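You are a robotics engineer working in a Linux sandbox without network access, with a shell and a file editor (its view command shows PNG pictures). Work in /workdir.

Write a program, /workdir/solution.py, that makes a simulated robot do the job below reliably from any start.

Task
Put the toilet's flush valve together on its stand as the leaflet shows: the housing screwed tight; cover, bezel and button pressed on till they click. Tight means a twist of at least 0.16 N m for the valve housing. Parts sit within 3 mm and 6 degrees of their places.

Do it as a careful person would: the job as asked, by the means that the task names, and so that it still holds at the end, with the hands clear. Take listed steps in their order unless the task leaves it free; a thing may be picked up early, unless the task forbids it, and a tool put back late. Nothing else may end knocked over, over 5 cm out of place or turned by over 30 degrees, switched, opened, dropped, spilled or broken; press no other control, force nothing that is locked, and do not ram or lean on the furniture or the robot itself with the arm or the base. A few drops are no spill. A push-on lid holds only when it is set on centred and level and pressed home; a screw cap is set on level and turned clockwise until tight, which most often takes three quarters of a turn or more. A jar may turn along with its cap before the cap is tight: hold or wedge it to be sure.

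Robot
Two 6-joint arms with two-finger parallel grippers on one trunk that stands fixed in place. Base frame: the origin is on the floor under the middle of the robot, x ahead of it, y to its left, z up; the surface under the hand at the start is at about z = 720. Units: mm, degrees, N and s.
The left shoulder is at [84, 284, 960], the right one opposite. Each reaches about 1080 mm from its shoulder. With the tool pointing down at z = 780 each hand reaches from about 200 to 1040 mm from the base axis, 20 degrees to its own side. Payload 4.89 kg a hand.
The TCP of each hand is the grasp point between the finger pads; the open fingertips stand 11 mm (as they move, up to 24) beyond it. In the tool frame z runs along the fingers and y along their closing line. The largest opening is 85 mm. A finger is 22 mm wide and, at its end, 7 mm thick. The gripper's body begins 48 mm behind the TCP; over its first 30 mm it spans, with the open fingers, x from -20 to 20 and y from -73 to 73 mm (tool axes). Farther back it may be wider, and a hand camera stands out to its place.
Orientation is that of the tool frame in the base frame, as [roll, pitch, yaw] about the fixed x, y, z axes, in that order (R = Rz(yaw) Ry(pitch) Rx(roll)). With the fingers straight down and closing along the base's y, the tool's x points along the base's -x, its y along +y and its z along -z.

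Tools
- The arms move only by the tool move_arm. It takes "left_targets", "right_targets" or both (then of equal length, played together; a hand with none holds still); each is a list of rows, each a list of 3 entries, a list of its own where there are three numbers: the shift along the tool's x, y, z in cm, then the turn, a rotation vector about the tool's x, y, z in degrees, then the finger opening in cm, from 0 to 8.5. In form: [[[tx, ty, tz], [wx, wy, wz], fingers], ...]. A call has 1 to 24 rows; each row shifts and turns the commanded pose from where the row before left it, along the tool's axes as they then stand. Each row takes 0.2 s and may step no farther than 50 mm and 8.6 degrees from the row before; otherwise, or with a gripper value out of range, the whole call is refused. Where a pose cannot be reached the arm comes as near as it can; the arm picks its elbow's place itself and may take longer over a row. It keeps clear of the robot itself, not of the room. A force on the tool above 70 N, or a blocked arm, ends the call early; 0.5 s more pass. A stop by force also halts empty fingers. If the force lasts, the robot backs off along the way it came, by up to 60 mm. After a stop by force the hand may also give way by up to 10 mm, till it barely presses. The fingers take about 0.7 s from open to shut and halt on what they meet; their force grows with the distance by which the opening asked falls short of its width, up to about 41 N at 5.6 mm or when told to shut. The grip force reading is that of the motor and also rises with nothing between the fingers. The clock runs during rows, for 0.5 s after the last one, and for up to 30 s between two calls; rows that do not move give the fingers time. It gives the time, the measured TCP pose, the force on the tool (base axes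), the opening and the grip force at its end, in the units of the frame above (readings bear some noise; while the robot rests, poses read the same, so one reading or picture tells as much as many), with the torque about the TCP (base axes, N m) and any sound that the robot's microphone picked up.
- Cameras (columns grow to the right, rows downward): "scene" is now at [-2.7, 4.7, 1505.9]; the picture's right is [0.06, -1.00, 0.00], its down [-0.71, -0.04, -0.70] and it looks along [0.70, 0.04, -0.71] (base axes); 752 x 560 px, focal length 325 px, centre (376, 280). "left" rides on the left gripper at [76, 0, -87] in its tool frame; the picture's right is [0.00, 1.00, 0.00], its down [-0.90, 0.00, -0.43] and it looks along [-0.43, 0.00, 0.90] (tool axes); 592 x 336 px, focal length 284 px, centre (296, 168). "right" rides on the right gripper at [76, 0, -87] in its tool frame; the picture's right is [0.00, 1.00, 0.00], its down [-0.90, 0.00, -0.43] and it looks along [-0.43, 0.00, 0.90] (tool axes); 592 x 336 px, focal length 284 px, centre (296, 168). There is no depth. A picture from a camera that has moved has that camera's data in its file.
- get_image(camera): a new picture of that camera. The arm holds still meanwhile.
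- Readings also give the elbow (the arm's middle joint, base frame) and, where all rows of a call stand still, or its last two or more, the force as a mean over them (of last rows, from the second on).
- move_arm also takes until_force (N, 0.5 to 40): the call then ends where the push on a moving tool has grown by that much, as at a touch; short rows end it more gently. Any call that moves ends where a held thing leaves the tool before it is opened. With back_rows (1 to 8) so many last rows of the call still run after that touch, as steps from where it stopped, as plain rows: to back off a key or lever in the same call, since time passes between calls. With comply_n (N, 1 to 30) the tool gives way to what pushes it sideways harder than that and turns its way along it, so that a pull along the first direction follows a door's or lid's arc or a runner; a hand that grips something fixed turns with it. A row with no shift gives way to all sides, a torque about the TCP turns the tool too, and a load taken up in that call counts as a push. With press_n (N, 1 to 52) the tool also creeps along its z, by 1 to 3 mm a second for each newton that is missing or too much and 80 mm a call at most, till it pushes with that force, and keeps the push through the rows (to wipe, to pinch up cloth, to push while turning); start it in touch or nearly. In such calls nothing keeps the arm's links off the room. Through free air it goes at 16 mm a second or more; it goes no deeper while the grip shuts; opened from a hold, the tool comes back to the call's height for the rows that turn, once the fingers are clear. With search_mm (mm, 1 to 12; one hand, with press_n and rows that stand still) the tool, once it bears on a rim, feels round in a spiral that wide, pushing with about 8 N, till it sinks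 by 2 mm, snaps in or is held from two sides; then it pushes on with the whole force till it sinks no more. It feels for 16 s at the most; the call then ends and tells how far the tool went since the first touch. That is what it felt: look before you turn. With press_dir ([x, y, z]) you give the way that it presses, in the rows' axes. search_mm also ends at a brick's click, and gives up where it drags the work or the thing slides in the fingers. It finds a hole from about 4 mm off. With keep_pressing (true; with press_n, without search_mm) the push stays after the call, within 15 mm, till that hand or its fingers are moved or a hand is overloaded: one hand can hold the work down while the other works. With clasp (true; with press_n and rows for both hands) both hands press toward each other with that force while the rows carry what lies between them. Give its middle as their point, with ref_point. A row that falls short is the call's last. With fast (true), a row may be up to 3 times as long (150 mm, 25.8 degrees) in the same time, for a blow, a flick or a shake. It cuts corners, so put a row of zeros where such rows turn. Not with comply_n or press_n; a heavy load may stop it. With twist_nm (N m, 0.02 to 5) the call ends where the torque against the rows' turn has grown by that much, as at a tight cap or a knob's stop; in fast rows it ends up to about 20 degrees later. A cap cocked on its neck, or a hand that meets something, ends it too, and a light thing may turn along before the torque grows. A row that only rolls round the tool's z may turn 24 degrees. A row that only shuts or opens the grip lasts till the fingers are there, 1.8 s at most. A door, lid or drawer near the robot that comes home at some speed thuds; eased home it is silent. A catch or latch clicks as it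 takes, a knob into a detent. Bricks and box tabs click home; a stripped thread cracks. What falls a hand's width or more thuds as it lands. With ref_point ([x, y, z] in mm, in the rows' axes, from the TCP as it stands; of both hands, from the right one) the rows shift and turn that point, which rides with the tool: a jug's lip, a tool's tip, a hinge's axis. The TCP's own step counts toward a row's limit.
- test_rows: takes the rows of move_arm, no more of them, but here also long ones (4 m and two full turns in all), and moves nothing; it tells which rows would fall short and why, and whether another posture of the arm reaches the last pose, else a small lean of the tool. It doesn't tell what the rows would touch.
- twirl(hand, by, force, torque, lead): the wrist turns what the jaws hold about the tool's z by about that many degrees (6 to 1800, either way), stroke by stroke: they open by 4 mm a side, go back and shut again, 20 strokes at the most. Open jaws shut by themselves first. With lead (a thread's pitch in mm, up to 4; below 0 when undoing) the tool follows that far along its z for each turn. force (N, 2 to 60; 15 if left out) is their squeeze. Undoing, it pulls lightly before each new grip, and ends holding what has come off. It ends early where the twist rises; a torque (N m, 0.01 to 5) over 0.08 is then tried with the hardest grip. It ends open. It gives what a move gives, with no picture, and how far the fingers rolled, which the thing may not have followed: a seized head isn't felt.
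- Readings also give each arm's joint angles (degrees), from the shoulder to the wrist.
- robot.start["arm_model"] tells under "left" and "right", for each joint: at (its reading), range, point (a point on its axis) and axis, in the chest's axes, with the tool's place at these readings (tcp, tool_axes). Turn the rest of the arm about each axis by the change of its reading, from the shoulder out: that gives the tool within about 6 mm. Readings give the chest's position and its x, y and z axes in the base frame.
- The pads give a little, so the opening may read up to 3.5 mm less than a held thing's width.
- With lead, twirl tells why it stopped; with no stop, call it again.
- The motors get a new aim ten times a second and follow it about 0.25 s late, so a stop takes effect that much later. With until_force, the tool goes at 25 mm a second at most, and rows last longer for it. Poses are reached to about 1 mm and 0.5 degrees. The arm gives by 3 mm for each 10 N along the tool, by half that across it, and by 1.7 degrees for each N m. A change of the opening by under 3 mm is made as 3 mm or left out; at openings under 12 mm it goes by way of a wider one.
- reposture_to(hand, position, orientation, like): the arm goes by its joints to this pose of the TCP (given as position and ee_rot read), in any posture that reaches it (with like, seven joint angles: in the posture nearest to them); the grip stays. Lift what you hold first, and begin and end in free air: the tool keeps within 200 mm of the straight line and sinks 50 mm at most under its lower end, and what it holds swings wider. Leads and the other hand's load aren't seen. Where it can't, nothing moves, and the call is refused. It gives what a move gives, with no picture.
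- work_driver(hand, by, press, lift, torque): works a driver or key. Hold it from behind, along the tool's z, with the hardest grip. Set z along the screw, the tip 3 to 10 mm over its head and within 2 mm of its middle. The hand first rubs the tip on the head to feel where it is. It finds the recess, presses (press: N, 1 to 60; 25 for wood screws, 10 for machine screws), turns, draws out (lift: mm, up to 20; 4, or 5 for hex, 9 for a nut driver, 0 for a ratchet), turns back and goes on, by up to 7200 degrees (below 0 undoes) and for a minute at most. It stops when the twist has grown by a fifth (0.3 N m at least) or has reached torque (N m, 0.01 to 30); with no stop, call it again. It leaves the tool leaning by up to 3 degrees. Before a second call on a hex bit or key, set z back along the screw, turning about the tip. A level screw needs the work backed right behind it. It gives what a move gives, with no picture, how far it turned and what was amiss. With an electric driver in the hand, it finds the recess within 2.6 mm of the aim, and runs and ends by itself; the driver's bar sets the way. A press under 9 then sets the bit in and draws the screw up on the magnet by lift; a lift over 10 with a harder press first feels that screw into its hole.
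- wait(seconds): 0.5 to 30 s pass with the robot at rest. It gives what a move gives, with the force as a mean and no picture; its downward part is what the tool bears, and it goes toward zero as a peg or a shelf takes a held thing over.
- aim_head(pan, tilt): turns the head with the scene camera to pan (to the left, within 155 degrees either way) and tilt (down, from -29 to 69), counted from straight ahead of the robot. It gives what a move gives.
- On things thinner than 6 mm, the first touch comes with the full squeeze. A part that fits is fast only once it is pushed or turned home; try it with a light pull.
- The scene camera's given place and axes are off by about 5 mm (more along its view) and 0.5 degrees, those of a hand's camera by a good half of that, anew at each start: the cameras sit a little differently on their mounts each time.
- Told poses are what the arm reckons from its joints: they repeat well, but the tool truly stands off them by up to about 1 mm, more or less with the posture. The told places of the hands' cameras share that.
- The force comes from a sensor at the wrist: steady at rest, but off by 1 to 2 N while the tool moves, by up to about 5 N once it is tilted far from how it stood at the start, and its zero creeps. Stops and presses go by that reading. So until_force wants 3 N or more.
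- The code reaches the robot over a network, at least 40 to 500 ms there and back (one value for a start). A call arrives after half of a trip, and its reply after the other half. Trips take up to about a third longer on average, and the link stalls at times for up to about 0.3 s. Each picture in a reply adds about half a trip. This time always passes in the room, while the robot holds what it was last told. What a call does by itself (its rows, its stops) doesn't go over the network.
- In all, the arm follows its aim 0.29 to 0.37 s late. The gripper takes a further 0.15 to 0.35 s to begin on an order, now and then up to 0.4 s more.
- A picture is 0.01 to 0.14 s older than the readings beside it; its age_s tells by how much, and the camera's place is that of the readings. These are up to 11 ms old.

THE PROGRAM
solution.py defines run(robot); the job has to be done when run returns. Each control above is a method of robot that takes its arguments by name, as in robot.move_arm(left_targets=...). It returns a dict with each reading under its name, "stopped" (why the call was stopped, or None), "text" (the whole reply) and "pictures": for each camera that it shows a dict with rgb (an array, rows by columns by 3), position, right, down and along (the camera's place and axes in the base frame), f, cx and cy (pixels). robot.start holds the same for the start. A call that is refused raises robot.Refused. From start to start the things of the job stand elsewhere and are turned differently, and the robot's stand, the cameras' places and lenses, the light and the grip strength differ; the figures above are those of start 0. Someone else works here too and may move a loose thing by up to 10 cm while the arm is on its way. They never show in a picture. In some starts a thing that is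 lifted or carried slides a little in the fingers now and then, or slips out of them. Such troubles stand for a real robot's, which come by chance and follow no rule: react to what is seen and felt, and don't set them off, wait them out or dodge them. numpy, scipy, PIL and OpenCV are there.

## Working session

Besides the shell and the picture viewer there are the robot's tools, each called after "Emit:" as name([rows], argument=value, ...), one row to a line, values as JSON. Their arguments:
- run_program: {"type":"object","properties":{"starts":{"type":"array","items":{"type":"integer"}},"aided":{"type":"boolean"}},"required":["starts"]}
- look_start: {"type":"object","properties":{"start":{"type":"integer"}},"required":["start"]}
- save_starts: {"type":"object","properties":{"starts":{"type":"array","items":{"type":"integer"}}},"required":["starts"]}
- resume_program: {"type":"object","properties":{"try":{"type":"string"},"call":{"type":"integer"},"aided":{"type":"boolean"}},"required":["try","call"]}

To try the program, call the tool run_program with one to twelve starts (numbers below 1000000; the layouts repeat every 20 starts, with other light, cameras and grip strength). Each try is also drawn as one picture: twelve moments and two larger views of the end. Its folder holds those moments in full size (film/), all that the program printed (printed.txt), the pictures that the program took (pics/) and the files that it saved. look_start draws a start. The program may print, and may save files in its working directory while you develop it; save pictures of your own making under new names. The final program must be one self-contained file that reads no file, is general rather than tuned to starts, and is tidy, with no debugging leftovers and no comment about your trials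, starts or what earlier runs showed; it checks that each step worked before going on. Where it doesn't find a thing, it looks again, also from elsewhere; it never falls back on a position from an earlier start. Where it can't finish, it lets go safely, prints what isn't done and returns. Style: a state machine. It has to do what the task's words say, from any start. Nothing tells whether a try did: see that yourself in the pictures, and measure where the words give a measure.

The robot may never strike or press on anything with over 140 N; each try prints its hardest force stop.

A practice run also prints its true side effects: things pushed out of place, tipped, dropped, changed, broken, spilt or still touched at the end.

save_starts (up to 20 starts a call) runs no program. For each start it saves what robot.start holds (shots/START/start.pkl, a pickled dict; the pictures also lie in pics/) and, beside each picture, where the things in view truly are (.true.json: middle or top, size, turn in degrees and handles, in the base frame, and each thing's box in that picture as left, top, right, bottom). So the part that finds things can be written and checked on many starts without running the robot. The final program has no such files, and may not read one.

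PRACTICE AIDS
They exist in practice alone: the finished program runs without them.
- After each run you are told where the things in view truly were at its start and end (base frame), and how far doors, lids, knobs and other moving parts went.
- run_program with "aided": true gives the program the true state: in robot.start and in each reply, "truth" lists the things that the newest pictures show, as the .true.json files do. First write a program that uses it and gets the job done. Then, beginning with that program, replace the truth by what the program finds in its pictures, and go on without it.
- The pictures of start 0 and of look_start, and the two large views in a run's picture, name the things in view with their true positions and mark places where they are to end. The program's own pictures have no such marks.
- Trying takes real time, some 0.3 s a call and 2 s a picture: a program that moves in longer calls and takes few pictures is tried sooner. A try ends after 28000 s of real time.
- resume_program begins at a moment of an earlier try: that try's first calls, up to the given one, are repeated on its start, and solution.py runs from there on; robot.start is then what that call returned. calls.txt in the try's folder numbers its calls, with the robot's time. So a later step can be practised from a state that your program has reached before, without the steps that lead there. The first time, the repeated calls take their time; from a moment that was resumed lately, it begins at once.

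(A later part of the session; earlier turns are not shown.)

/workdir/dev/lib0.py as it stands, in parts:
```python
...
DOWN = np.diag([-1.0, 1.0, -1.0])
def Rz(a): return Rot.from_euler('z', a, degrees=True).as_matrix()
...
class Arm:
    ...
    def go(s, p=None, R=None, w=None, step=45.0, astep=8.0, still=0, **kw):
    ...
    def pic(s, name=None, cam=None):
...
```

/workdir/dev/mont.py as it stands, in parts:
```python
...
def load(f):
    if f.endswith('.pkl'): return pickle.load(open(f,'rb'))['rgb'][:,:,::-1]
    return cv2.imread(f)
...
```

View /workdir/pics/parts.jpg

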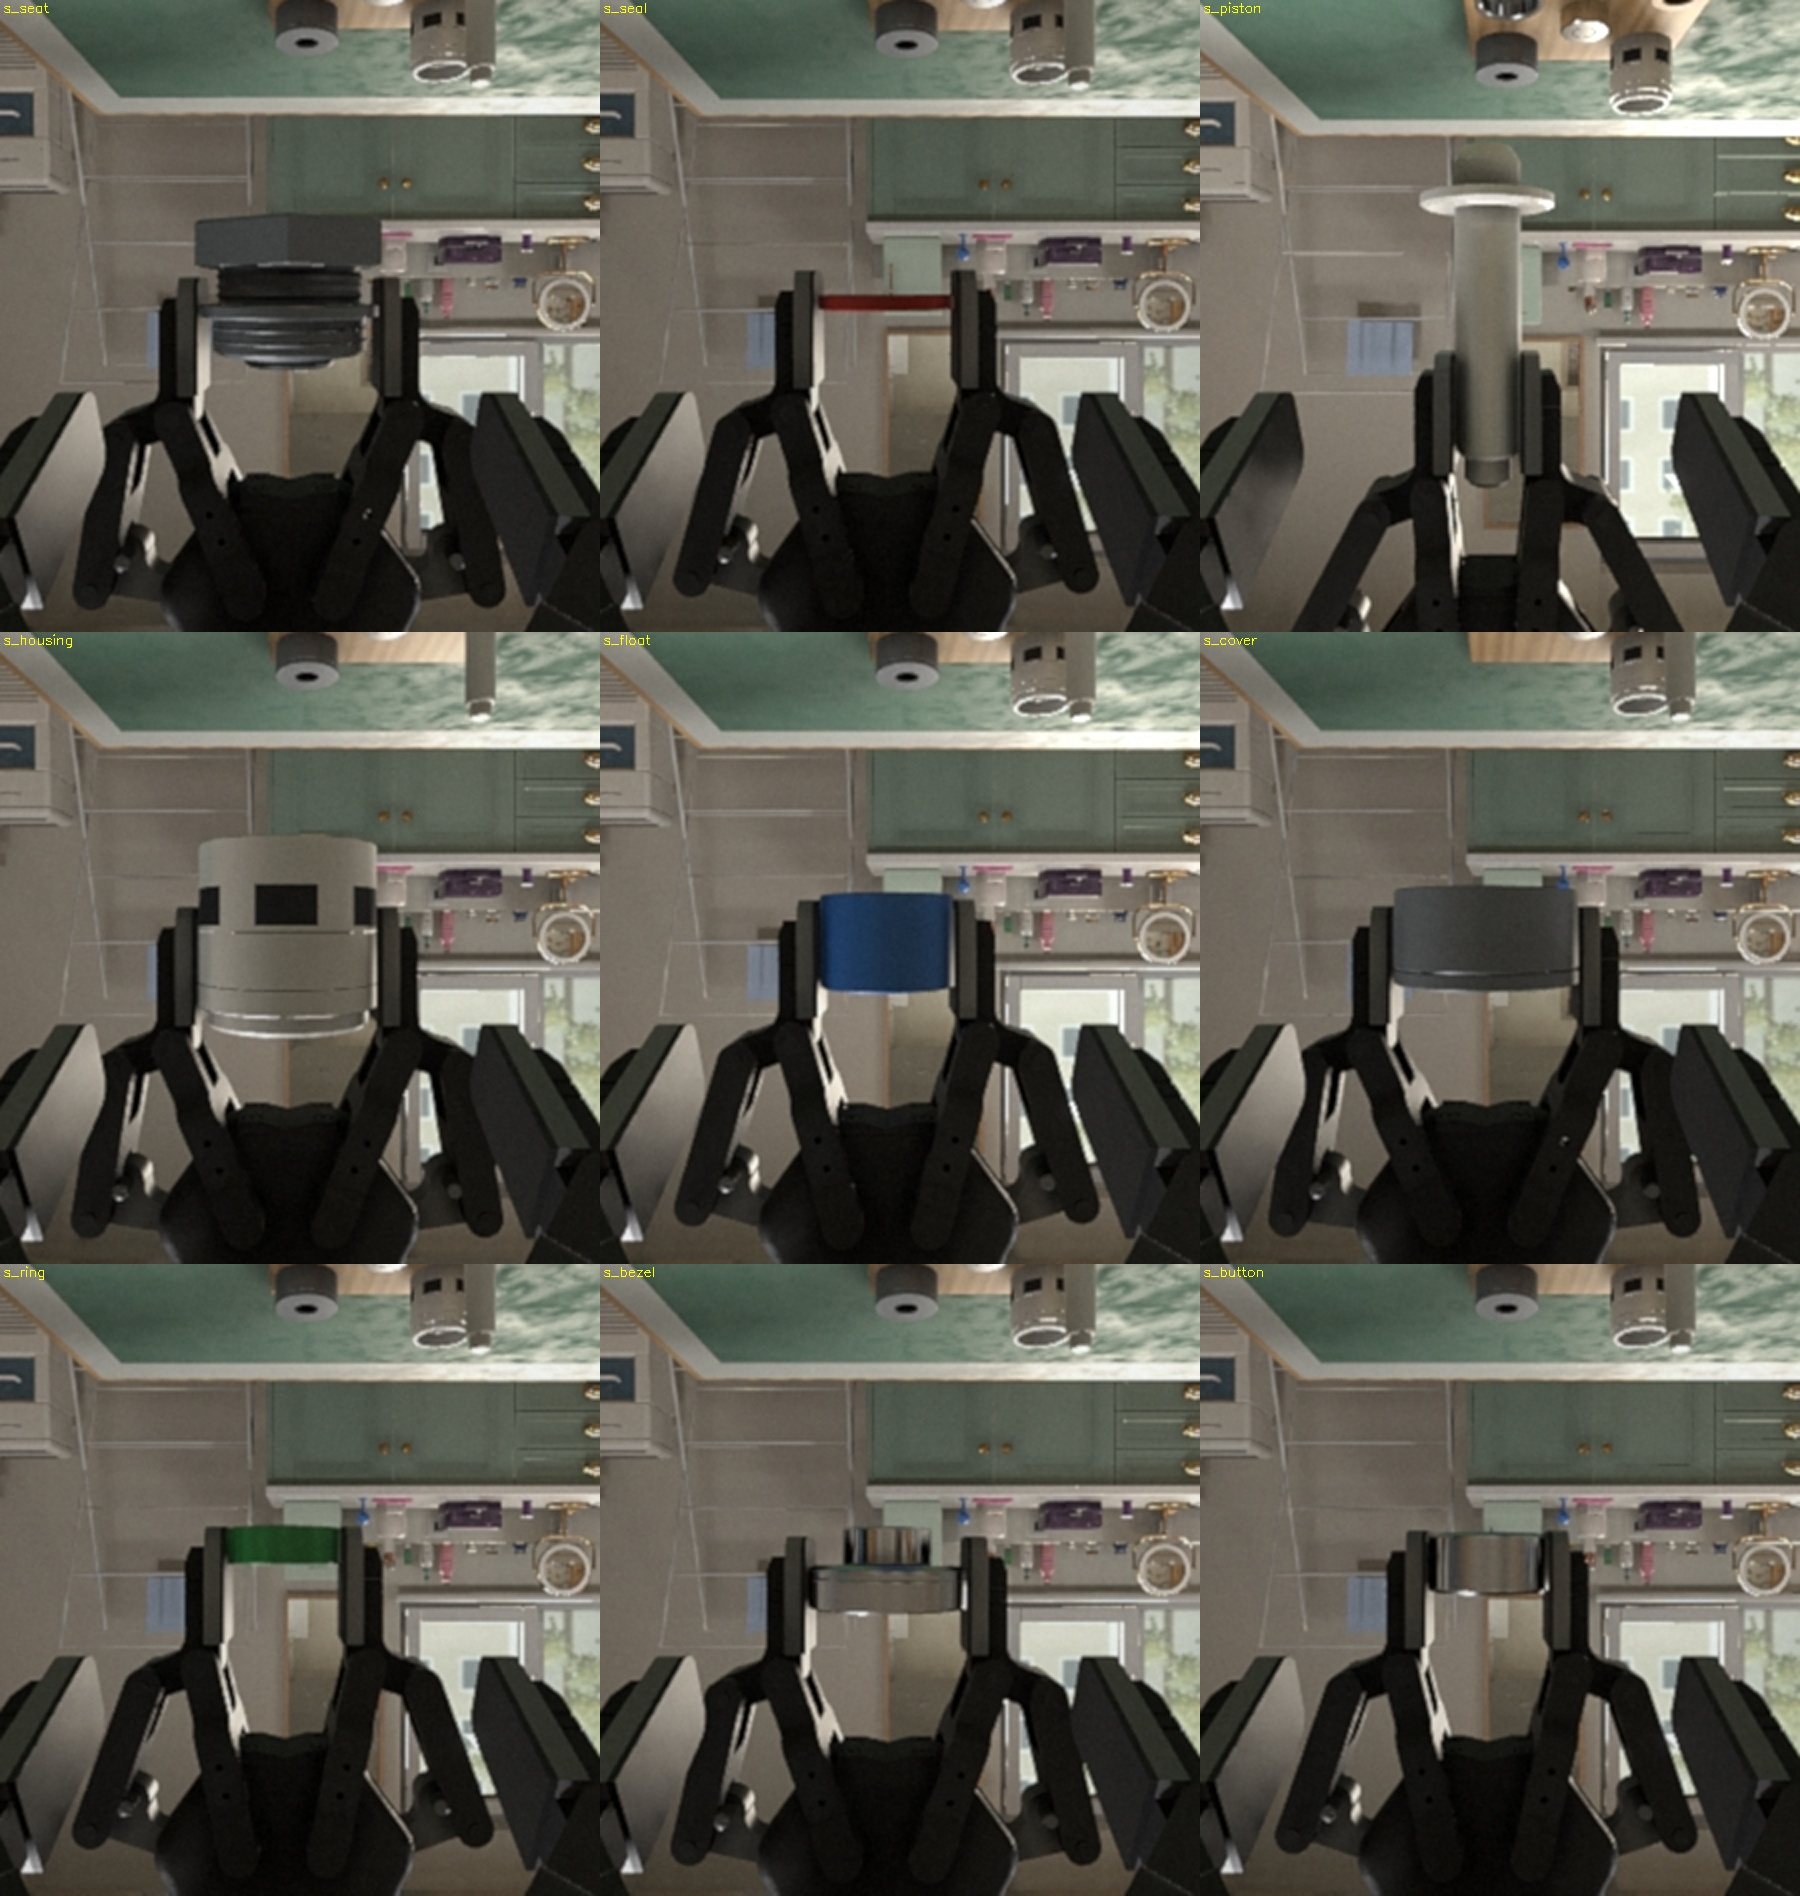

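View /workdir/pics/parts2.jpg

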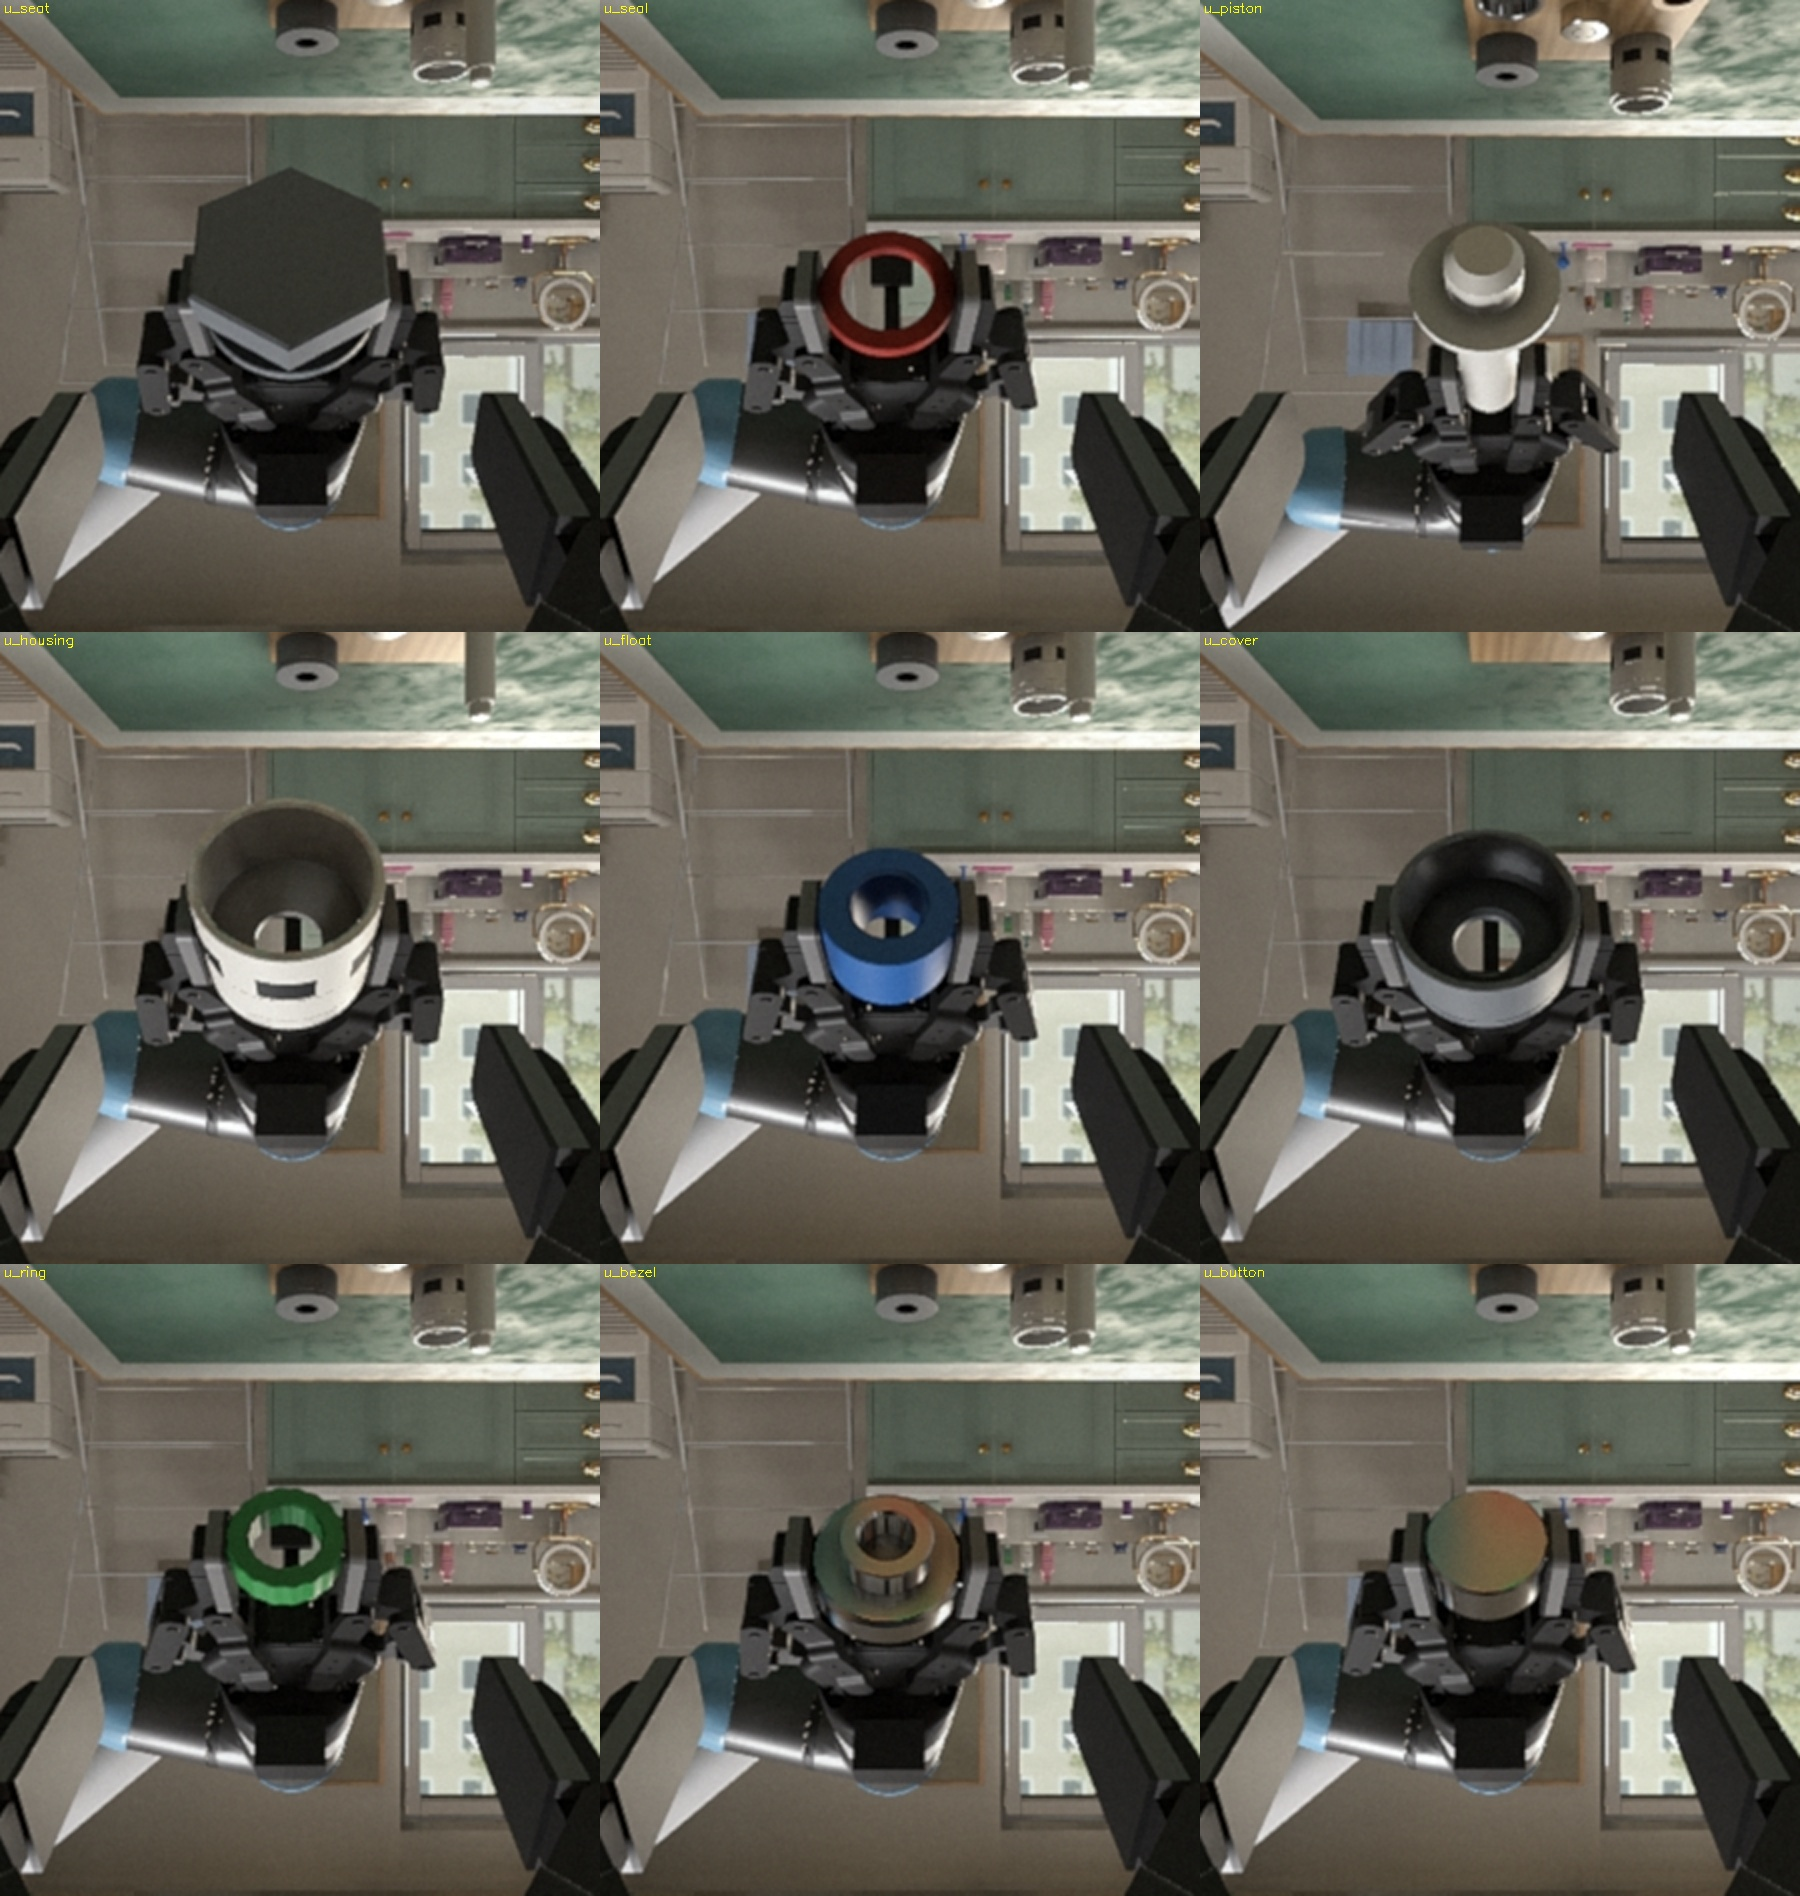

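```bash
cd /workdir/runs/004_start6; sed -n 105,132p calls.txt; python3 -c "
import pickle
P=pickle.load(open('u_ring.pkl','rb'))
for t in P['truth']['things'] if isinstance(P['truth'],dict) else P['truth']: print(t)
"
```

```text
105 214.8 s move_arm
106 217.2 s move_arm
107 220.4 s move_arm
108 222.5 s move_arm
109 223.7 s move_arm
110 225.9 s move_arm
111 227.6 s move_arm
112 231.8 s move_arm
113 235.5 s move_arm
114 237.9 s move_arm
115 240.3 s move_arm
116 240.6 s get_image
117 243.9 s move_arm
118 246.4 s move_arm
119 248.0 s move_arm
120 248.2 s get_image
121 251.2 s move_arm
122 251.4 s get_image
123 254.0 s move_arm
124 256.4 s move_arm
125 257.7 s move_arm
126 261.1 s move_arm
127 262.3 s move_arm
128 264.8 s move_arm
129 267.4 s move_arm
130 270.3 s move_arm
131 273.1 s move_arm
132 275.6 s move_arm
{'name': 'valve stand', 'centre': [635.0, -80.0, 732.0], 'size': [140.0, 140.0, 24.0], 'yaw': -90.0, 'tilt': 0, 'foot_top_z': [720.0, 744.0]}
{'name': 'valve seat', 'centre': [726.0, 90.0, 752.0], 'size': [58.0, 65.0, 46.0], 'yaw': -96.0, 'tilt': 0, 'foot_top_z': [729.0, 775.0]}
{'name': 'rubber seal', 'centre': [620.0, 90.0, 739.0], 'size': [46.0, 46.0, 5.0], 'yaw': -90.0, 'tilt': 0, 'foot_top_z': [737.0, 742.0]}
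{'name': 'valve piston', 'centre': [737.0, -240.0, 787.0], 'size': [44.0, 44.0, 111.0], 'yaw': -90.0, 'tilt': 0, 'foot_top_z': [732.0, 843.0]}
{'name': 'valve float', 'centre': [725.0, 190.0, 744.0], 'size': [44.0, 44.0, 30.0], 'yaw': -99.0, 'tilt': 0, 'foot_top_z': [729.0, 759.0]}
{'name': 'spacer ring', 'centre': [599.0, -5.0, 991.0], 'size': [38.0, 38.0, 12.0], 'yaw': 0.0, 'tilt': 60, 'foot_top_z': [972.0, 1011.0]}
{'name': 'valve housing', 'centre': [739.0, -363.0, 758.0], 'size': [58.0, 58.0, 58.0], 'yaw': -90.0, 'tilt': 0, 'foot_top_z': [729.0, 787.0]}
{'name': 'valve cover', 'centre': [611.0, -364.0, 744.0], 'size': [60.0, 60.0, 30.0], 'yaw': -94.0, 'tilt': 0, 'foot_top_z': [729.0, 759.0]}
{'name': 'button bezel', 'centre': [611.0, -236.0, 742.0], 'size': [52.0, 52.0, 26.0], 'yaw': -90.0, 'tilt': 0, 'foot_top_z': [729.0, 755.0]}
{'name': 'flush button', 'centre': [675.0, -296.0, 738.0], 'size': [40.0, 40.0, 19.0], 'yaw': -90.0, 'tilt': 0, 'foot_top_z': [729.0, 748.0]}
{'name': 'seal board', 'centre': [675.0, 140.0, 728.0], 'size': [200.0, 200.0, 17.0], 'yaw': -90.0, 'tilt': 0, 'foot_top_z': [720.0, 737.0]}
{'name': 'flush valve leaflet', 'centre': [947.0, -32.0, 853.0], 'size': [420.0, 193.0, 265.0], 'yaw': -91.0, 'tilt': 0, 'foot_top_z': [720.0, 985.0]}
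{'name': 'housing board', 'centre': [675.0, -300.0, 734.0], 'size': [200.0, 200.0, 28.0], 'yaw': -90.0, 'tilt': 0, 'foot_top_z': [720.0, 748.0]}
```

```bash
cd /workdir; cat > dev/meas.py <<'EOF'
import sys,pickle,numpy as np,cv2
from scipy.ndimage import map_coordinates, gaussian_filter
def proj(P,X):
    d=X-P['position']
    z=d@P['along']
    return np.stack([P['cx']+P['f']*(d@P['right'])/z,P['cy']+P['f']*(d@P['down'])/z],-1)
def rect(P,c,z,half,res):
    g=np.arange(-half,half+1e-6,res)
    X=np.stack(np.broadcast_arrays(c[0]-g[:,None],c[1]-g[None,:],z),-1)
    uv=proj(P,X).astype(np.float32)-0.5
    return cv2.remap(P['rgb'],uv[...,0],uv[...,1],cv2.INTER_CUBIC)
if __name__=='__main__':
    T=dict(stand=(635,-80,744),seat=(725,90,775),seal=(620,90,742),piston=(737,-240,843),housing=(739,-364,787),float=(725,190,759),cover=(611,-364,759),ring=(620,190,741),bezel=(611,-236,755),button=(675,-296,748))
    for n,(x,y,z) in T.items():
        P=pickle.load(open(f'runs/003_start6/p_{n}.pkl','rb'))
        im=rect(P,(x,y),z,50,0.1).astype(float)
        g=np.sqrt(sum(gaussian_filter(im[...,c],2,order=(0,1))**2 for c in range(3)))
        row=g[490:510].mean(0)
        pk=[(round((i-500)*0.1,1),round(row[i],1)) for i in range(5,995) if row[i]==row[i-5:i+6].max() and row[i]>1.2]
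        print(n,[(float(a),float(b)) for a,b in pk])
EOF
python3 dev/meas.py; cd runs/004_start6; python3 - <<'EOF'
import pickle,cv2,numpy as np
ims=[]
for n in ('seat','piston','housing','bezel'):
    P=pickle.load(open(f's_{n}.pkl','rb'))
    c=P['position']; 
    y=-9.5
    # rectify onto the vertical plane through the part's axis
    gx=np.arange(-40,40,0.1); gz=np.arange(1065,905,-0.1)
    X=np.stack(np.broadcast_arrays(599+gx[None,:],y,gz[:,None]),-1)
    d=X-c; z=d@P['along']
    u=(P['cx']+P['f']*(d@P['right'])/z-.5).astype(np.float32); v=(P['cy']+P['f']*(d@P['down'])/z-.5).astype(np.float32)
    im=cv2.remap(P['rgb'],u,v,cv2.INTER_CUBIC)[:,:,::-1]
    im=np.ascontiguousarray((255*(im/255.)**0.7).astype(np.uint8))
    for zz in range(910,1065,10):
        cv2.line(im,(0,(1065-zz)*10),(60,(1065-zz)*10),(0,255,255),2); cv2.putText(im,str(zz),(5,(1065-zz)*10-4),0,0.8,(0,255,255),2)
    print(n,c,[t for t in P['truth'] if n in t['name'] and 'board' not in t['name']] if isinstance(P['truth'],list) else [t for t in P['truth']['things'] if n in t['name'] and 'board' not in t['name']])
    ims.append(im)
cv2.imwrite('/workdir/pics/m.jpg',cv2.resize(np.hstack(ims),None,fx=.6,fy=.6,interpolation=cv2.INTER_AREA))
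EOF
```

```text
stand [(-36.6, 1.3), (-30.6, 3.9), (-28.9, 11.6), (-27.3, 8.7), (-25.2, 1.5), (-18.3, 1.2), (-17.6, 1.4), (16.1, 1.3), (21.4, 2.0), (23.6, 2.5), (26.8, 3.8), (28.1, 3.6), (30.1, 11.7), (35.5, 8.0), (43.9, 1.4)]
seat [(-33.3, 1.4), (-32.2, 1.2), (-27.4, 1.5), (-26.0, 1.6), (-24.4, 6.5), (-23.1, 5.6), (-19.6, 1.9), (-16.5, 1.2), (-15.3, 7.8), (-14.5, 12.8), (-11.9, 15.4), (-7.7, 1.2), (-5.6, 1.5), (11.5, 15.1), (13.5, 8.6), (14.3, 11.8), (22.2, 12.7), (23.3, 9.0), (35.6, 11.2), (36.5, 20.8), (39.2, 1.7), (49.4, 1.3)]
seal [(-29.8, 1.3), (-23.3, 7.9), (-16.8, 5.4), (-15.6, 11.1), (-6.6, 9.5), (6.2, 10.0), (8.3, 1.4), (9.9, 1.7), (14.6, 9.4), (15.6, 8.5), (22.2, 5.5), (26.1, 1.4), (43.6, 10.3), (44.6, 19.7)]
piston [(-13.7, 1.6), (-8.1, 25.7), (-6.4, 8.5), (5.9, 4.0), (7.4, 37.1), (15.3, 1.3), (21.6, 1.2), (23.6, 1.4), (32.5, 1.3)]
housing [(-49.1, 1.2), (-48.3, 1.3), (-47.4, 1.4), (-43.7, 1.3), (-40.7, 1.3), (-30.5, 1.4), (-27.5, 20.0), (-25.8, 13.9), (-23.4, 18.2), (-21.5, 3.3), (-20.1, 4.5), (-19.1, 3.4), (-17.1, 4.1), (-14.7, 2.2), (-13.3, 1.3), (-8.3, 5.2), (-6.0, 10.1), (-4.4, 3.6), (-3.2, 2.8), (-2.2, 1.4), (-0.7, 1.7), (0.6, 1.5), (1.6, 2.3), (3.1, 3.6), (6.1, 5.9), (7.0, 4.9), (8.6, 1.5), (12.2, 1.8), (14.8, 1.3), (17.3, 2.4), (18.3, 1.5), (19.1, 1.5), (19.9, 2.3), (22.6, 24.8), (26.9, 36.2)]
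float [(-40.6, 9.7), (-38.4, 1.3), (-30.8, 1.7), (-29.7, 1.6), (-22.1, 9.1), (-13.6, 18.0), (-11.9, 29.8), (11.0, 7.5), (12.9, 10.6), (20.8, 7.9), (21.7, 8.8)]
cover [(-34.6, 1.4), (-29.8, 9.1), (-11.8, 22.6), (-3.7, 2.0), (-2.2, 2.7), (5.1, 1.6), (10.9, 20.5), (23.9, 1.3), (29.2, 19.1), (30.3, 2.6), (33.4, 1.3), (39.9, 1.3)]
ring [(-48.4, 1.3), (-45.2, 13.5), (-36.5, 1.4), (-28.0, 1.3), (-26.4, 1.5), (-18.5, 6.8), (-16.7, 1.3), (-15.8, 1.6), (-12.5, 12.2), (-11.3, 22.5), (-9.9, 2.1), (-8.7, 2.0), (4.4, 1.7), (7.9, 2.5), (8.7, 2.7), (10.9, 7.7), (12.4, 7.7), (18.0, 7.1), (20.6, 1.2), (33.2, 1.2)]
bezel [(-41.4, 1.6), (-37.1, 1.3), (-32.9, 1.5), (-31.1, 1.7), (-29.6, 8.9), (-26.5, 12.3), (-22.3, 34.3), (-20.5, 50.5), (-18.7, 1.8), (-16.3, 2.5), (-15.3, 2.7), (-12.0, 1.6), (-10.4, 1.3), (-6.3, 1.2), (-5.6, 1.3), (2.0, 1.5), (4.2, 1.4), (5.0, 1.2), (5.6, 1.2), (6.5, 1.2), (9.9, 1.7), (11.8, 2.2), (14.9, 4.1), (16.3, 3.1), (17.5, 3.6), (19.9, 7.2), (21.2, 31.9), (22.9, 1.2), (24.9, 30.0)]
button [(-47.5, 1.3), (-20.3, 14.3), (-19.3, 4.4), (-10.4, 12.9), (-9.3, 13.9), (-1.5, 1.2), (8.1, 19.8), (9.1, 23.0), (11.9, 1.2), (14.7, 1.7), (17.3, 4.0), (18.5, 27.6), (28.4, 1.4), (29.6, 1.3)]
seat [599.9 171.5 998.3] [{'name': 'valve seat', 'centre': [599.0, -9.0, 997.0], 'size': [58.0, 65.0, 46.0], 'yaw': 0.0, 'tilt': 0, 'foot_top_z': [974.0, 1020.0]}]
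piston [600.8 172.6 968.2] [{'name': 'valve piston', 'centre': [599.0, -9.0, 973.0], 'size': [44.0, 44.0, 111.0], 'yaw': 0.0, 'tilt': 0, 'foot_top_z': [917.0, 1029.0]}]
housing [600.7 172.7 998.2] [{'name': 'valve housing', 'centre': [599.0, -8.0, 999.0], 'size': [58.0, 58.0, 58.0], 'yaw': 0.0, 'tilt': 0, 'foot_top_z': [970.0, 1028.0]}]
bezel [600.7 172.2 998.3] [{'name': 'button bezel', 'centre': [599.0, -9.0, 999.0], 'size': [52.0, 52.0, 26.0], 'yaw': 0.0, 'tilt': 0, 'foot_top_z': [986.0, 1013.0]}]
```

View /workdir/pics/m.jpg

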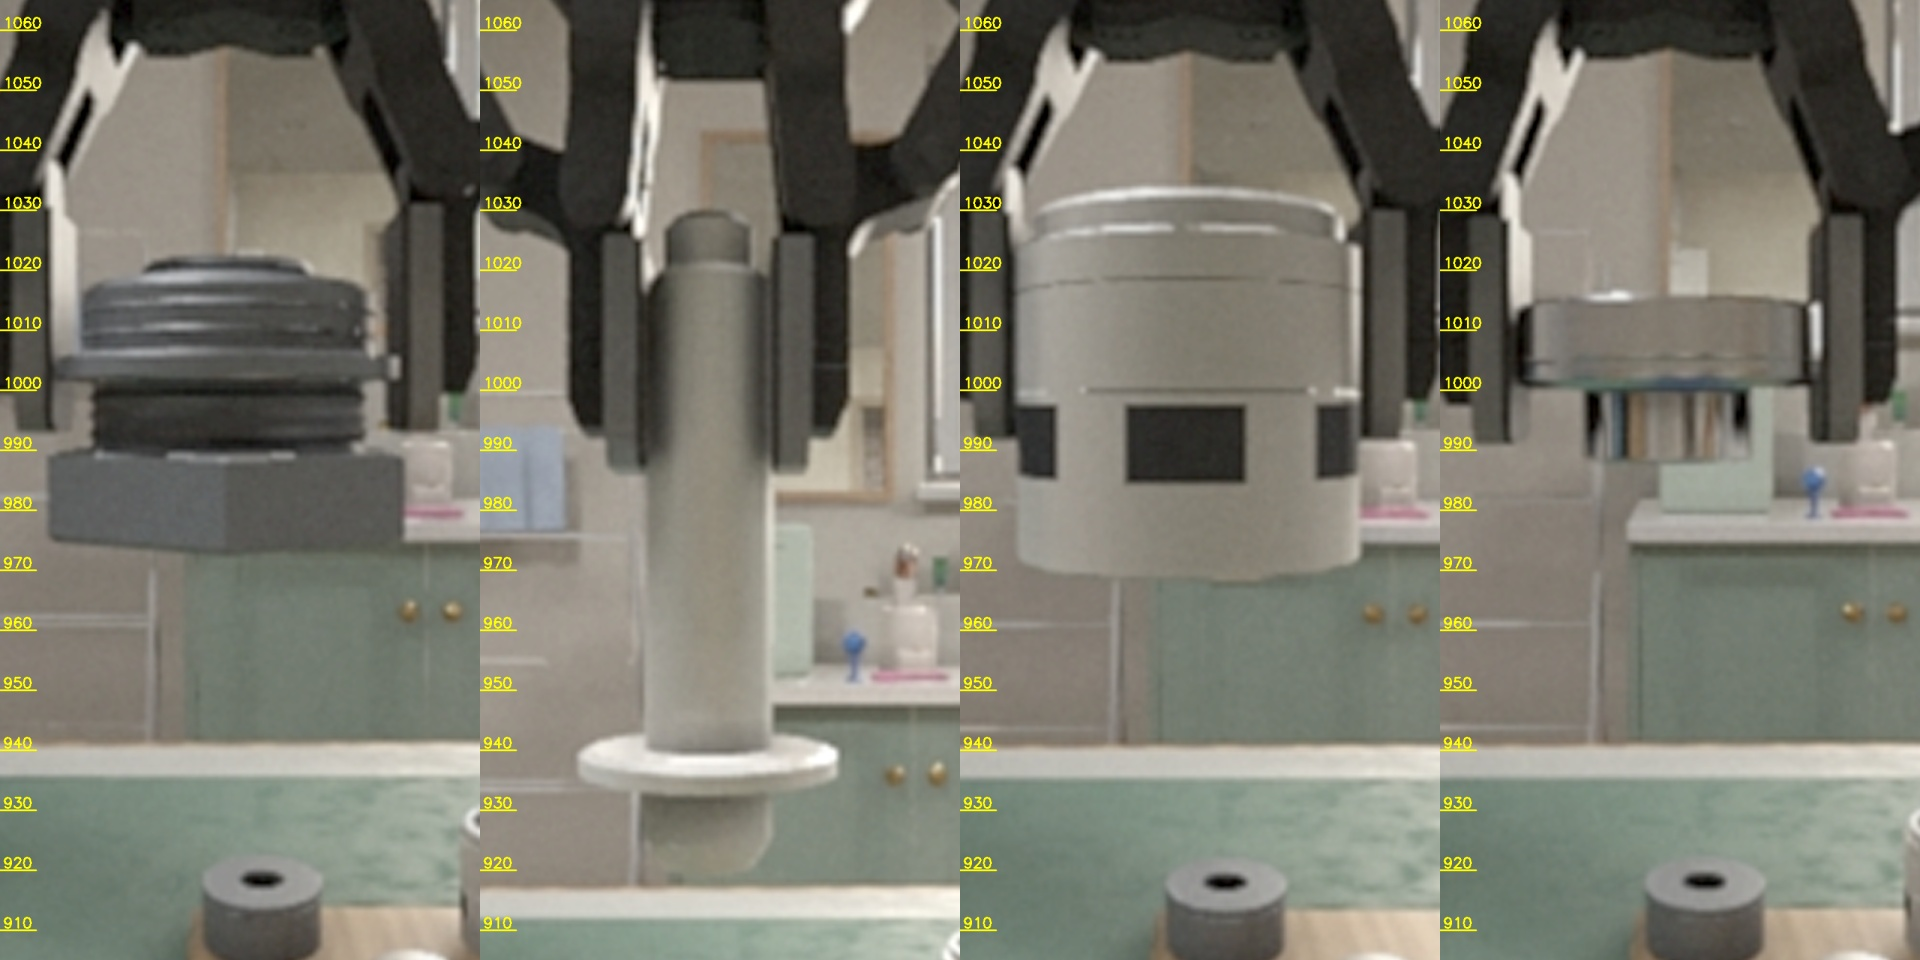

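```bash
cd /workdir; cat > dev/vis.py <<'EOF'
import math
import cv2
import numpy as np
from scipy.spatial.transform import Rotation

UP = np.array([0.0, 0.0, 1.0])


def turn(vector):
    """Rotation matrix of a rotation vector in degrees."""
    return Rotation.from_rotvec(np.asarray(vector, float), degrees=True).as_matrix()


def sample(image, uv):
    """Bilinear samples of an image at pixel places of any shape (..., 2)."""
    flat = uv.reshape(-1, 2).astype(np.float32)
    count = len(flat)
    flat = np.concatenate([flat, np.zeros((-count % 512, 2), np.float32)]).reshape(-1, 512, 2)
    out = cv2.remap(image, flat, None, cv2.INTER_LINEAR, borderMode=cv2.BORDER_REPLICATE)
    return out.reshape(-1, *image.shape[2:])[:count].reshape(*uv.shape[:-1], *image.shape[2:])


class Shape:
    """A body of revolution, perhaps with hexagons on it, as the edges that a camera sees."""

    def __init__(self, solids, circles, walls=(), hexagons=(), posts=()):
        self.solids, self.circles, self.walls = solids, circles, walls
        self.radius = max(s[1] for s in solids)
        self.height = max(s[3] for s in solids)
        points, tangents, group = [], [], []
        for k, (r, z) in enumerate(circles):
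            a = np.linspace(0, 2 * np.pi, int(np.clip(3.0 * r, 30, 120)), endpoint=False) + 0.05
            points.append(np.c_[r * np.cos(a), r * np.sin(a), np.full_like(a, z)])
            tangents.append(np.c_[-np.sin(a), np.cos(a), 0 * a])
            group.append(np.full(len(a), k))
        along = np.linspace(-0.5, 0.5, 12)
        for k, (flat, z) in enumerate(hexagons):
            for side in range(6):
                R = turn([0, 0, 60 * side])
                points.append(np.c_[along * flat, np.full(12, flat), np.full(12, z)] @ R.T)
                tangents.append(np.tile(R[:, 0], (12, 1)))
                group.append(np.full(12, len(circles) + k))
        self.points, self.tangents = np.vstack(points), np.vstack(tangents)
        self.group = np.concatenate(group)
        self.first_wall = len(circles) + len(hexagons)

    def hides(self, points, eye):
        """Which of the points the body hides from an eye; all in the body's frame."""
        ray = eye - points
        ray /= np.linalg.norm(ray, axis=1, keepdims=True)
        q = points[:, None] + ray[:, None] * np.arange(1.0, 130.0, 1.5)[None, :, None]
        r, z = np.hypot(q[..., 0], q[..., 1]), q[..., 2]
        hidden = np.zeros(len(points), bool)
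        for r0, r1, z0, z1 in self.solids:
            hidden |= ((r > r0 + 0.2 * (r0 > 0)) & (r < r1 - 0.2) & (z > z0 + 0.1) & (z < z1 - 0.1)).any(1)
        return hidden

    def edges(self, eye):
        """Points, tangents and group numbers of the edges that an eye sees, in the body's frame."""
        points, tangents, group = [self.points], [self.tangents], [self.group]
        reach, bearing = math.hypot(eye[0], eye[1]), math.atan2(eye[1], eye[0])
        for k, (r, z0, z1) in enumerate(self.walls):
            if reach < r + 3:
                continue
            z = np.arange(z0 + 1.5, z1 - 1.0, 2.5)
            for sign in (-1, 1):
                a = bearing + sign * math.acos(r / reach)
                points.append(np.c_[np.full_like(z, r * math.cos(a)), np.full_like(z, r * math.sin(a)), z])
                tangents.append(np.tile(UP, (len(z), 1)))
                group.append(np.full(len(z), self.first_wall + k))
        points, tangents, group = np.vstack(points), np.vstack(tangents), np.concatenate(group)
        seen = ~self.hides(points, eye)
        return points[seen], tangents[seen], group[seen]
EOF
python3 - <<'EOF'
import pickle,glob,numpy as np
from scipy.spatial.transform import Rotation as Rot
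np.set_printoptions(precision=2,suppress=True)
for f in sorted(glob.glob('/workdir/runs/003_start6/*.pkl'))[5:]:
    P=pickle.load(open(f,'rb'))
    Rc=np.c_[P['right'],P['down'],P['along']]
    print(f.split('/')[-1],P['R'].T@(P['position']-P['tcp']),Rot.from_matrix(P['R'].T@Rc).as_euler('xyz',degrees=True))
for i in range(8):
    s=pickle.load(open(f'/workdir/shots/{i}/start.pkl','rb'))
    for c in ('left','right'):
        P=s['pictures'][c];R=Rot.from_euler('xyz',s[c+'_ee_rot'],degrees=True).as_matrix()
        Rc=np.c_[P['right'],P['down'],P['along']]
        print(i,c,R.T@(P['position']-s[c+'_position']),Rot.from_matrix(R.T@Rc).as_euler('xyz',degrees=True))
EOF
```

```text
leaf_1_70.pkl [ 77.03   0.15 -86.4 ] [-25.41   0.03  89.89]
leaf_2_-130.pkl [ 76.74  -0.24 -86.81] [-25.41   0.08  89.83]
leaf_2_-30.pkl [ 77.04  -0.2  -86.54] [-25.52   0.07  89.88]
leaf_2_70.pkl [ 77.43  -0.09 -86.69] [-25.55   0.14  89.78]
leaf_all.pkl [ 77.52   0.21 -87.  ] [-25.48  -0.07  89.91]
p_bezel.pkl [ 77.65   0.1  -86.36] [-25.57  -0.07  89.9 ]
p_button.pkl [ 77.2   0.3 -86.2] [-25.47  -0.07  89.89]
p_cover.pkl [ 77.9   0.6 -85.7] [-25.45  -0.07  89.89]
p_float.pkl [ 76.8  -0.1 -86. ] [-25.47  -0.07  89.9 ]
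p_housing.pkl [ 77.05  -0.1  -85.87] [-25.56  -0.05  89.89]
p_piston.pkl [ 77.3   0.  -86.4] [-25.48  -0.07  89.89]
p_ring.pkl [ 77.2   -0.15 -86.6 ] [-25.48   0.01  89.89]
p_seal.pkl [ 76.9  -0.  -86.4] [-25.47  -0.08  89.88]
p_seat.pkl [ 76.9   0.1 -86.2] [-25.48  -0.07  89.89]
p_stand.pkl [ 76.8  -0.1 -86.1] [-25.47  -0.07  89.88]
0 left [ 76.8  -0.2 -86.6] [-25.51   0.04  90.01]
0 right [ 75.9  -0.4 -86.4] [-25.49   0.08  90.03]
1 left [ 76.8  -0.1 -86.4] [-25.5   -0.01  89.9 ]
1 right [ 75.8  -0.1 -86.3] [-25.5   -0.02  89.92]
2 left [ 76.7  -0.3 -86.5] [-25.42  -0.1   89.99]
2 right [ 75.8   -0.12 -86.3 ] [-25.41  -0.1   89.97]
3 left [ 77.    0.1 -86.7] [-25.48  -0.06  90.03]
3 right [ 75.9  -0.4 -86.3] [-25.44   0.01  90.03]
4 left [ 76.3  -0.3 -86.7] [-25.51   0.05  90.  ]
4 right [ 76.1   0.1 -86.4] [-25.5    0.06  89.97]
5 left [ 76.35   0.2  -86.43] [-25.46  -0.05  89.98]
5 right [ 76.95  -0.5  -86.27] [-25.54  -0.02  90.02]
6 left [ 75.9   0.4 -86.6] [-25.5   -0.1   89.88]
6 right [ 77.3  -0.2 -86.2] [-25.46  -0.05  89.87]
7 left [ 76.5   0.5 -86.8] [-25.49   0.05  90.05]
7 right [ 76.8  -0.6 -86.2] [-25.53   0.06  90.03]
```

```bash
cd /workdir; cat > dev/e3.py <<'EOF'
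def brief(r, side):
    return ' '.join('%s=%s' % (k, r[side + '_' + k]) for k in ('position', 'ee_rot', 'ft_force', 'ft_torque', 'width', 'grip_force')) + ' stop=%s' % r['stopped']
def run(robot):
    T = robot.start['truth']; T = T['things'] if isinstance(T, dict) else T
    S = [t for t in T if t['name'] == 'valve stand'][0]['centre']
    sx, sy = S[:2]
    A = Arm(robot, 'right'); L = Arm(robot, 'left')
    for H, O, sg in ((A, L, -1), (L, A, 1)):
        O.go([560, sy - sg * 400, 1000])
        H.go([sx, sy, 900], DOWN)
        k = 0
        for dx, dy, z, yaw in ((0,0,900,0), (0,0,790,0), (0,0,790,90), (0,0,790,-90), (0,0,840,150*sg*-1), (0, 0, 790, 0), (50,60,800,0), (50,-60,800,0), (-20,0,770,0), (0, 0, 970, 0)):
            r = H.go([sx+dx, sy+dy, z], Rz(yaw) @ DOWN, still=2)
            print(k, brief(r, H.side))
            P = H.pic('c_%s_%d' % (H.side, k)); k += 1
            print('   cam', P['position'], P['age_s'])
    r = robot.get_image(camera='left'); print(r.keys(), r['text'])
    H = L
    r = H.go([sx, sy, 800], DOWN); print('go', brief(r, 'left'))
    for i in range(3):
        r = robot.wait(seconds=0.5); print('wait', brief(r, 'left'))
    for d in ((0.3,0,0), (0.3,0,0), (0.3,0,0), (-0.3,0,0), (-0.3,0,0), (0,0.5,0), (0,-0.5,0), (0,0,0.5), (0,0,-0.5), (0,0,0), (0,0,0), (0,0,0)):
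        r = H.go(H.p + d); print(d, H.p.round(2), brief(r, 'left'))
        P = H.pic(); print('   cam', P['position'])
EOF
cat dev/lib0.py dev/e3.py > solution.py
```

```text
(no output)
```

Emit:
run_program(starts=[0], aided=true)

```text
start 0: the program ran to its end; ended at 68 s after 74 calls; force stops 2, the hardest at 98 N; side effects: valve stand is still touched; picture: runs/005_start0/film.png
truly, at the start (base frame, mm): valve stand middle [685.0, 120.0, 732.0], turned -90.0 degrees; valve seat middle [775.0, 290.0, 752.0], turned -90.0 degrees; rubber seal middle [670.0, 290.0, 739.0], turned -90.0 degrees; valve piston middle [787.0, -40.0, 787.0], turned -90.0 degrees; valve float middle [775.0, 390.0, 744.0], turned -90.0 degrees; spacer ring middle [670.0, 390.0, 735.0], turned -90.0 degrees; valve housing middle [789.0, -164.0, 758.0], turned -90.0 degrees; valve cover middle [661.0, -164.0, 744.0], turned -90.0 degrees; button bezel middle [661.0, -36.0, 742.0], turned -90.0 degrees; flush button middle [725.0, -96.0, 738.0], turned -90.0 degrees; seal board middle [725.0, 340.0, 728.0], turned -90.0 degrees; housing board middle [725.0, -100.0, 734.0], turned -90.0 degrees
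truly, at the end (base frame, mm): valve stand middle [685.0, 120.0, 732.0], turned -90.0 degrees; valve seat middle [775.0, 290.0, 752.0], turned -90.0 degrees; rubber seal middle [670.0, 290.0, 739.0], turned -90.0 degrees; valve piston middle [787.0, -40.0, 787.0], turned -90.0 degrees; spacer ring middle [670.0, 390.0, 735.0], turned -90.0 degrees; valve housing middle [789.0, -164.0, 758.0], turned -90.0 degrees; valve cover middle [661.0, -164.0, 744.0], turned -90.0 degrees; button bezel middle [661.0, -36.0, 742.0], turned -90.0 degrees; flush button middle [725.0, -96.0, 738.0], turned -90.0 degrees; housing board middle [725.0, -100.0, 734.0], turned -90.0 degrees; seal board middle [725.0, 340.0, 728.0], turned -90.0 degrees; flush valve leaflet middle [998.0, 147.0, 853.0], turned -91.0 degrees
=[600.1, 116.1, 737.2] ee_rot=[-172.1, 1.3, -66.6] ft_force=[-8.8, 7.3, 50.9] ft_torque=[-0.16, -0.92, 0.17] width=86.7 grip_force=2.7 stop=None
   cam [619.7  39.5 821.2]
(0.3, 0, 0) [685.6 120.  800. ] position=[600.3, 116.2, 737.3] ee_rot=[-172.2, 1.2, -66.6] ft_force=[-9.1, 5.1, 51.7] ft_torque=[-0.2, -0.89, 0.15] width=86.7 grip_force=2.2 stop=None
   cam [620.1  40.1 821.4]
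(0.3, 0, 0) [685.9 120.  800. ] position=[600.4, 116.2, 737.3] ee_rot=[-172.2, 1.2, -66.6] ft_force=[-8.8, 5.2, 51.8] ft_torque=[-0.22, -0.87, 0.13] width=86.4 grip_force=1.9 stop=None
   cam [620.2  40.2 821.5]
(-0.3, 0, 0) [685.6 120.  800. ] position=[600.4, 116.2, 737.3] ee_rot=[-172.2, 1.2, -66.6] ft_force=[-8.8, 5.3, 51.8] ft_torque=[-0.24, -0.86, 0.15] width=86.4 grip_force=1.7 stop=None
   cam [620.2  40.2 821.5]
(-0.3, 0, 0) [685.3 120.  800. ] position=[600.4, 116.2, 737.3] ee_rot=[-172.2, 1.2, -66.6] ft_force=[-8.8, 5.2, 51.8] ft_torque=[-0.22, -0.87, 0.13] width=86.4 grip_force=2.4 stop=None
   cam [620.2  40.2 821.5]
(0, 0.5, 0) [685.3 120.5 800. ] position=[600.0, 116.0, 737.2] ee_rot=[-172.0, 1.3, -66.6] ft_force=[-8.6, 7.6, 51.3] ft_torque=[-0.17, -1.0, 0.13] width=86.7 grip_force=2.7 stop=None
   cam [619.5  39.5 821.2]
(0, -0.5, 0) [685.3 120.  800. ] position=[600.2, 116.1, 737.2] ee_rot=[-172.1, 1.2, -66.6] ft_force=[-9.2, 5.6, 51.5] ft_torque=[-0.24, -0.92, 0.15] width=86.7 grip_force=2.8 stop=None
   cam [619.8  40.  821.3]
(0, 0, 0.5) [685.3 120.  800.5] position=[600.4, 116.2, 737.3] ee_rot=[-172.2, 1.3, -66.6] ft_force=[-9.2, 7.4, 50.1] ft_torque=[-0.18, -0.91, 0.14] width=86.4 grip_force=2.4 stop=None
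   cam [620.1  39.9 821.2]
(0, 0, -0.5) [685.3 120.  800. ] position=[600.3, 116.2, 737.3] ee_rot=[-172.2, 1.3, -66.6] ft_force=[-9.8, 8.0, 52.0] ft_torque=[-0.21, -0.89, 0.15] width=86.7 grip_force=2.0 stop=None
   cam [620.1  39.8 821.2]
(0, 0, 0) [685.3 120.  800. ] position=[600.3, 116.2, 737.3] ee_rot=[-172.2, 1.3, -66.6] ft_force=[-9.7, 8.1, 52.1] ft_torque=[-0.24, -0.86, 0.16] width=86.7 grip_force=2.3 stop=None
   cam [620.1  39.8 821.2]
(0, 0, 0) [685.3 120.  800. ] position=[600.3, 116.2, 737.3] ee_rot=[-172.2, 1.3, -66.6] ft_force=[-9.6, 7.8, 52.0] ft_torque=[-0.18, -0.86, 0.15] width=86.7 grip_force=2.7 stop=None
   cam [620.1  39.8 821.2]
(0, 0, 0) [685.3 120.  800. ] position=[600.3, 116.2, 737.3] ee_rot=[-172.2, 1.3, -66.6] ft_force=[-9.9, 7.9, 52.2] ft_torque=[-0.21, -0.89, 0.13] width=86.7 grip_force=2.5 stop=None
   cam [620.1  39.8 821.2]
```

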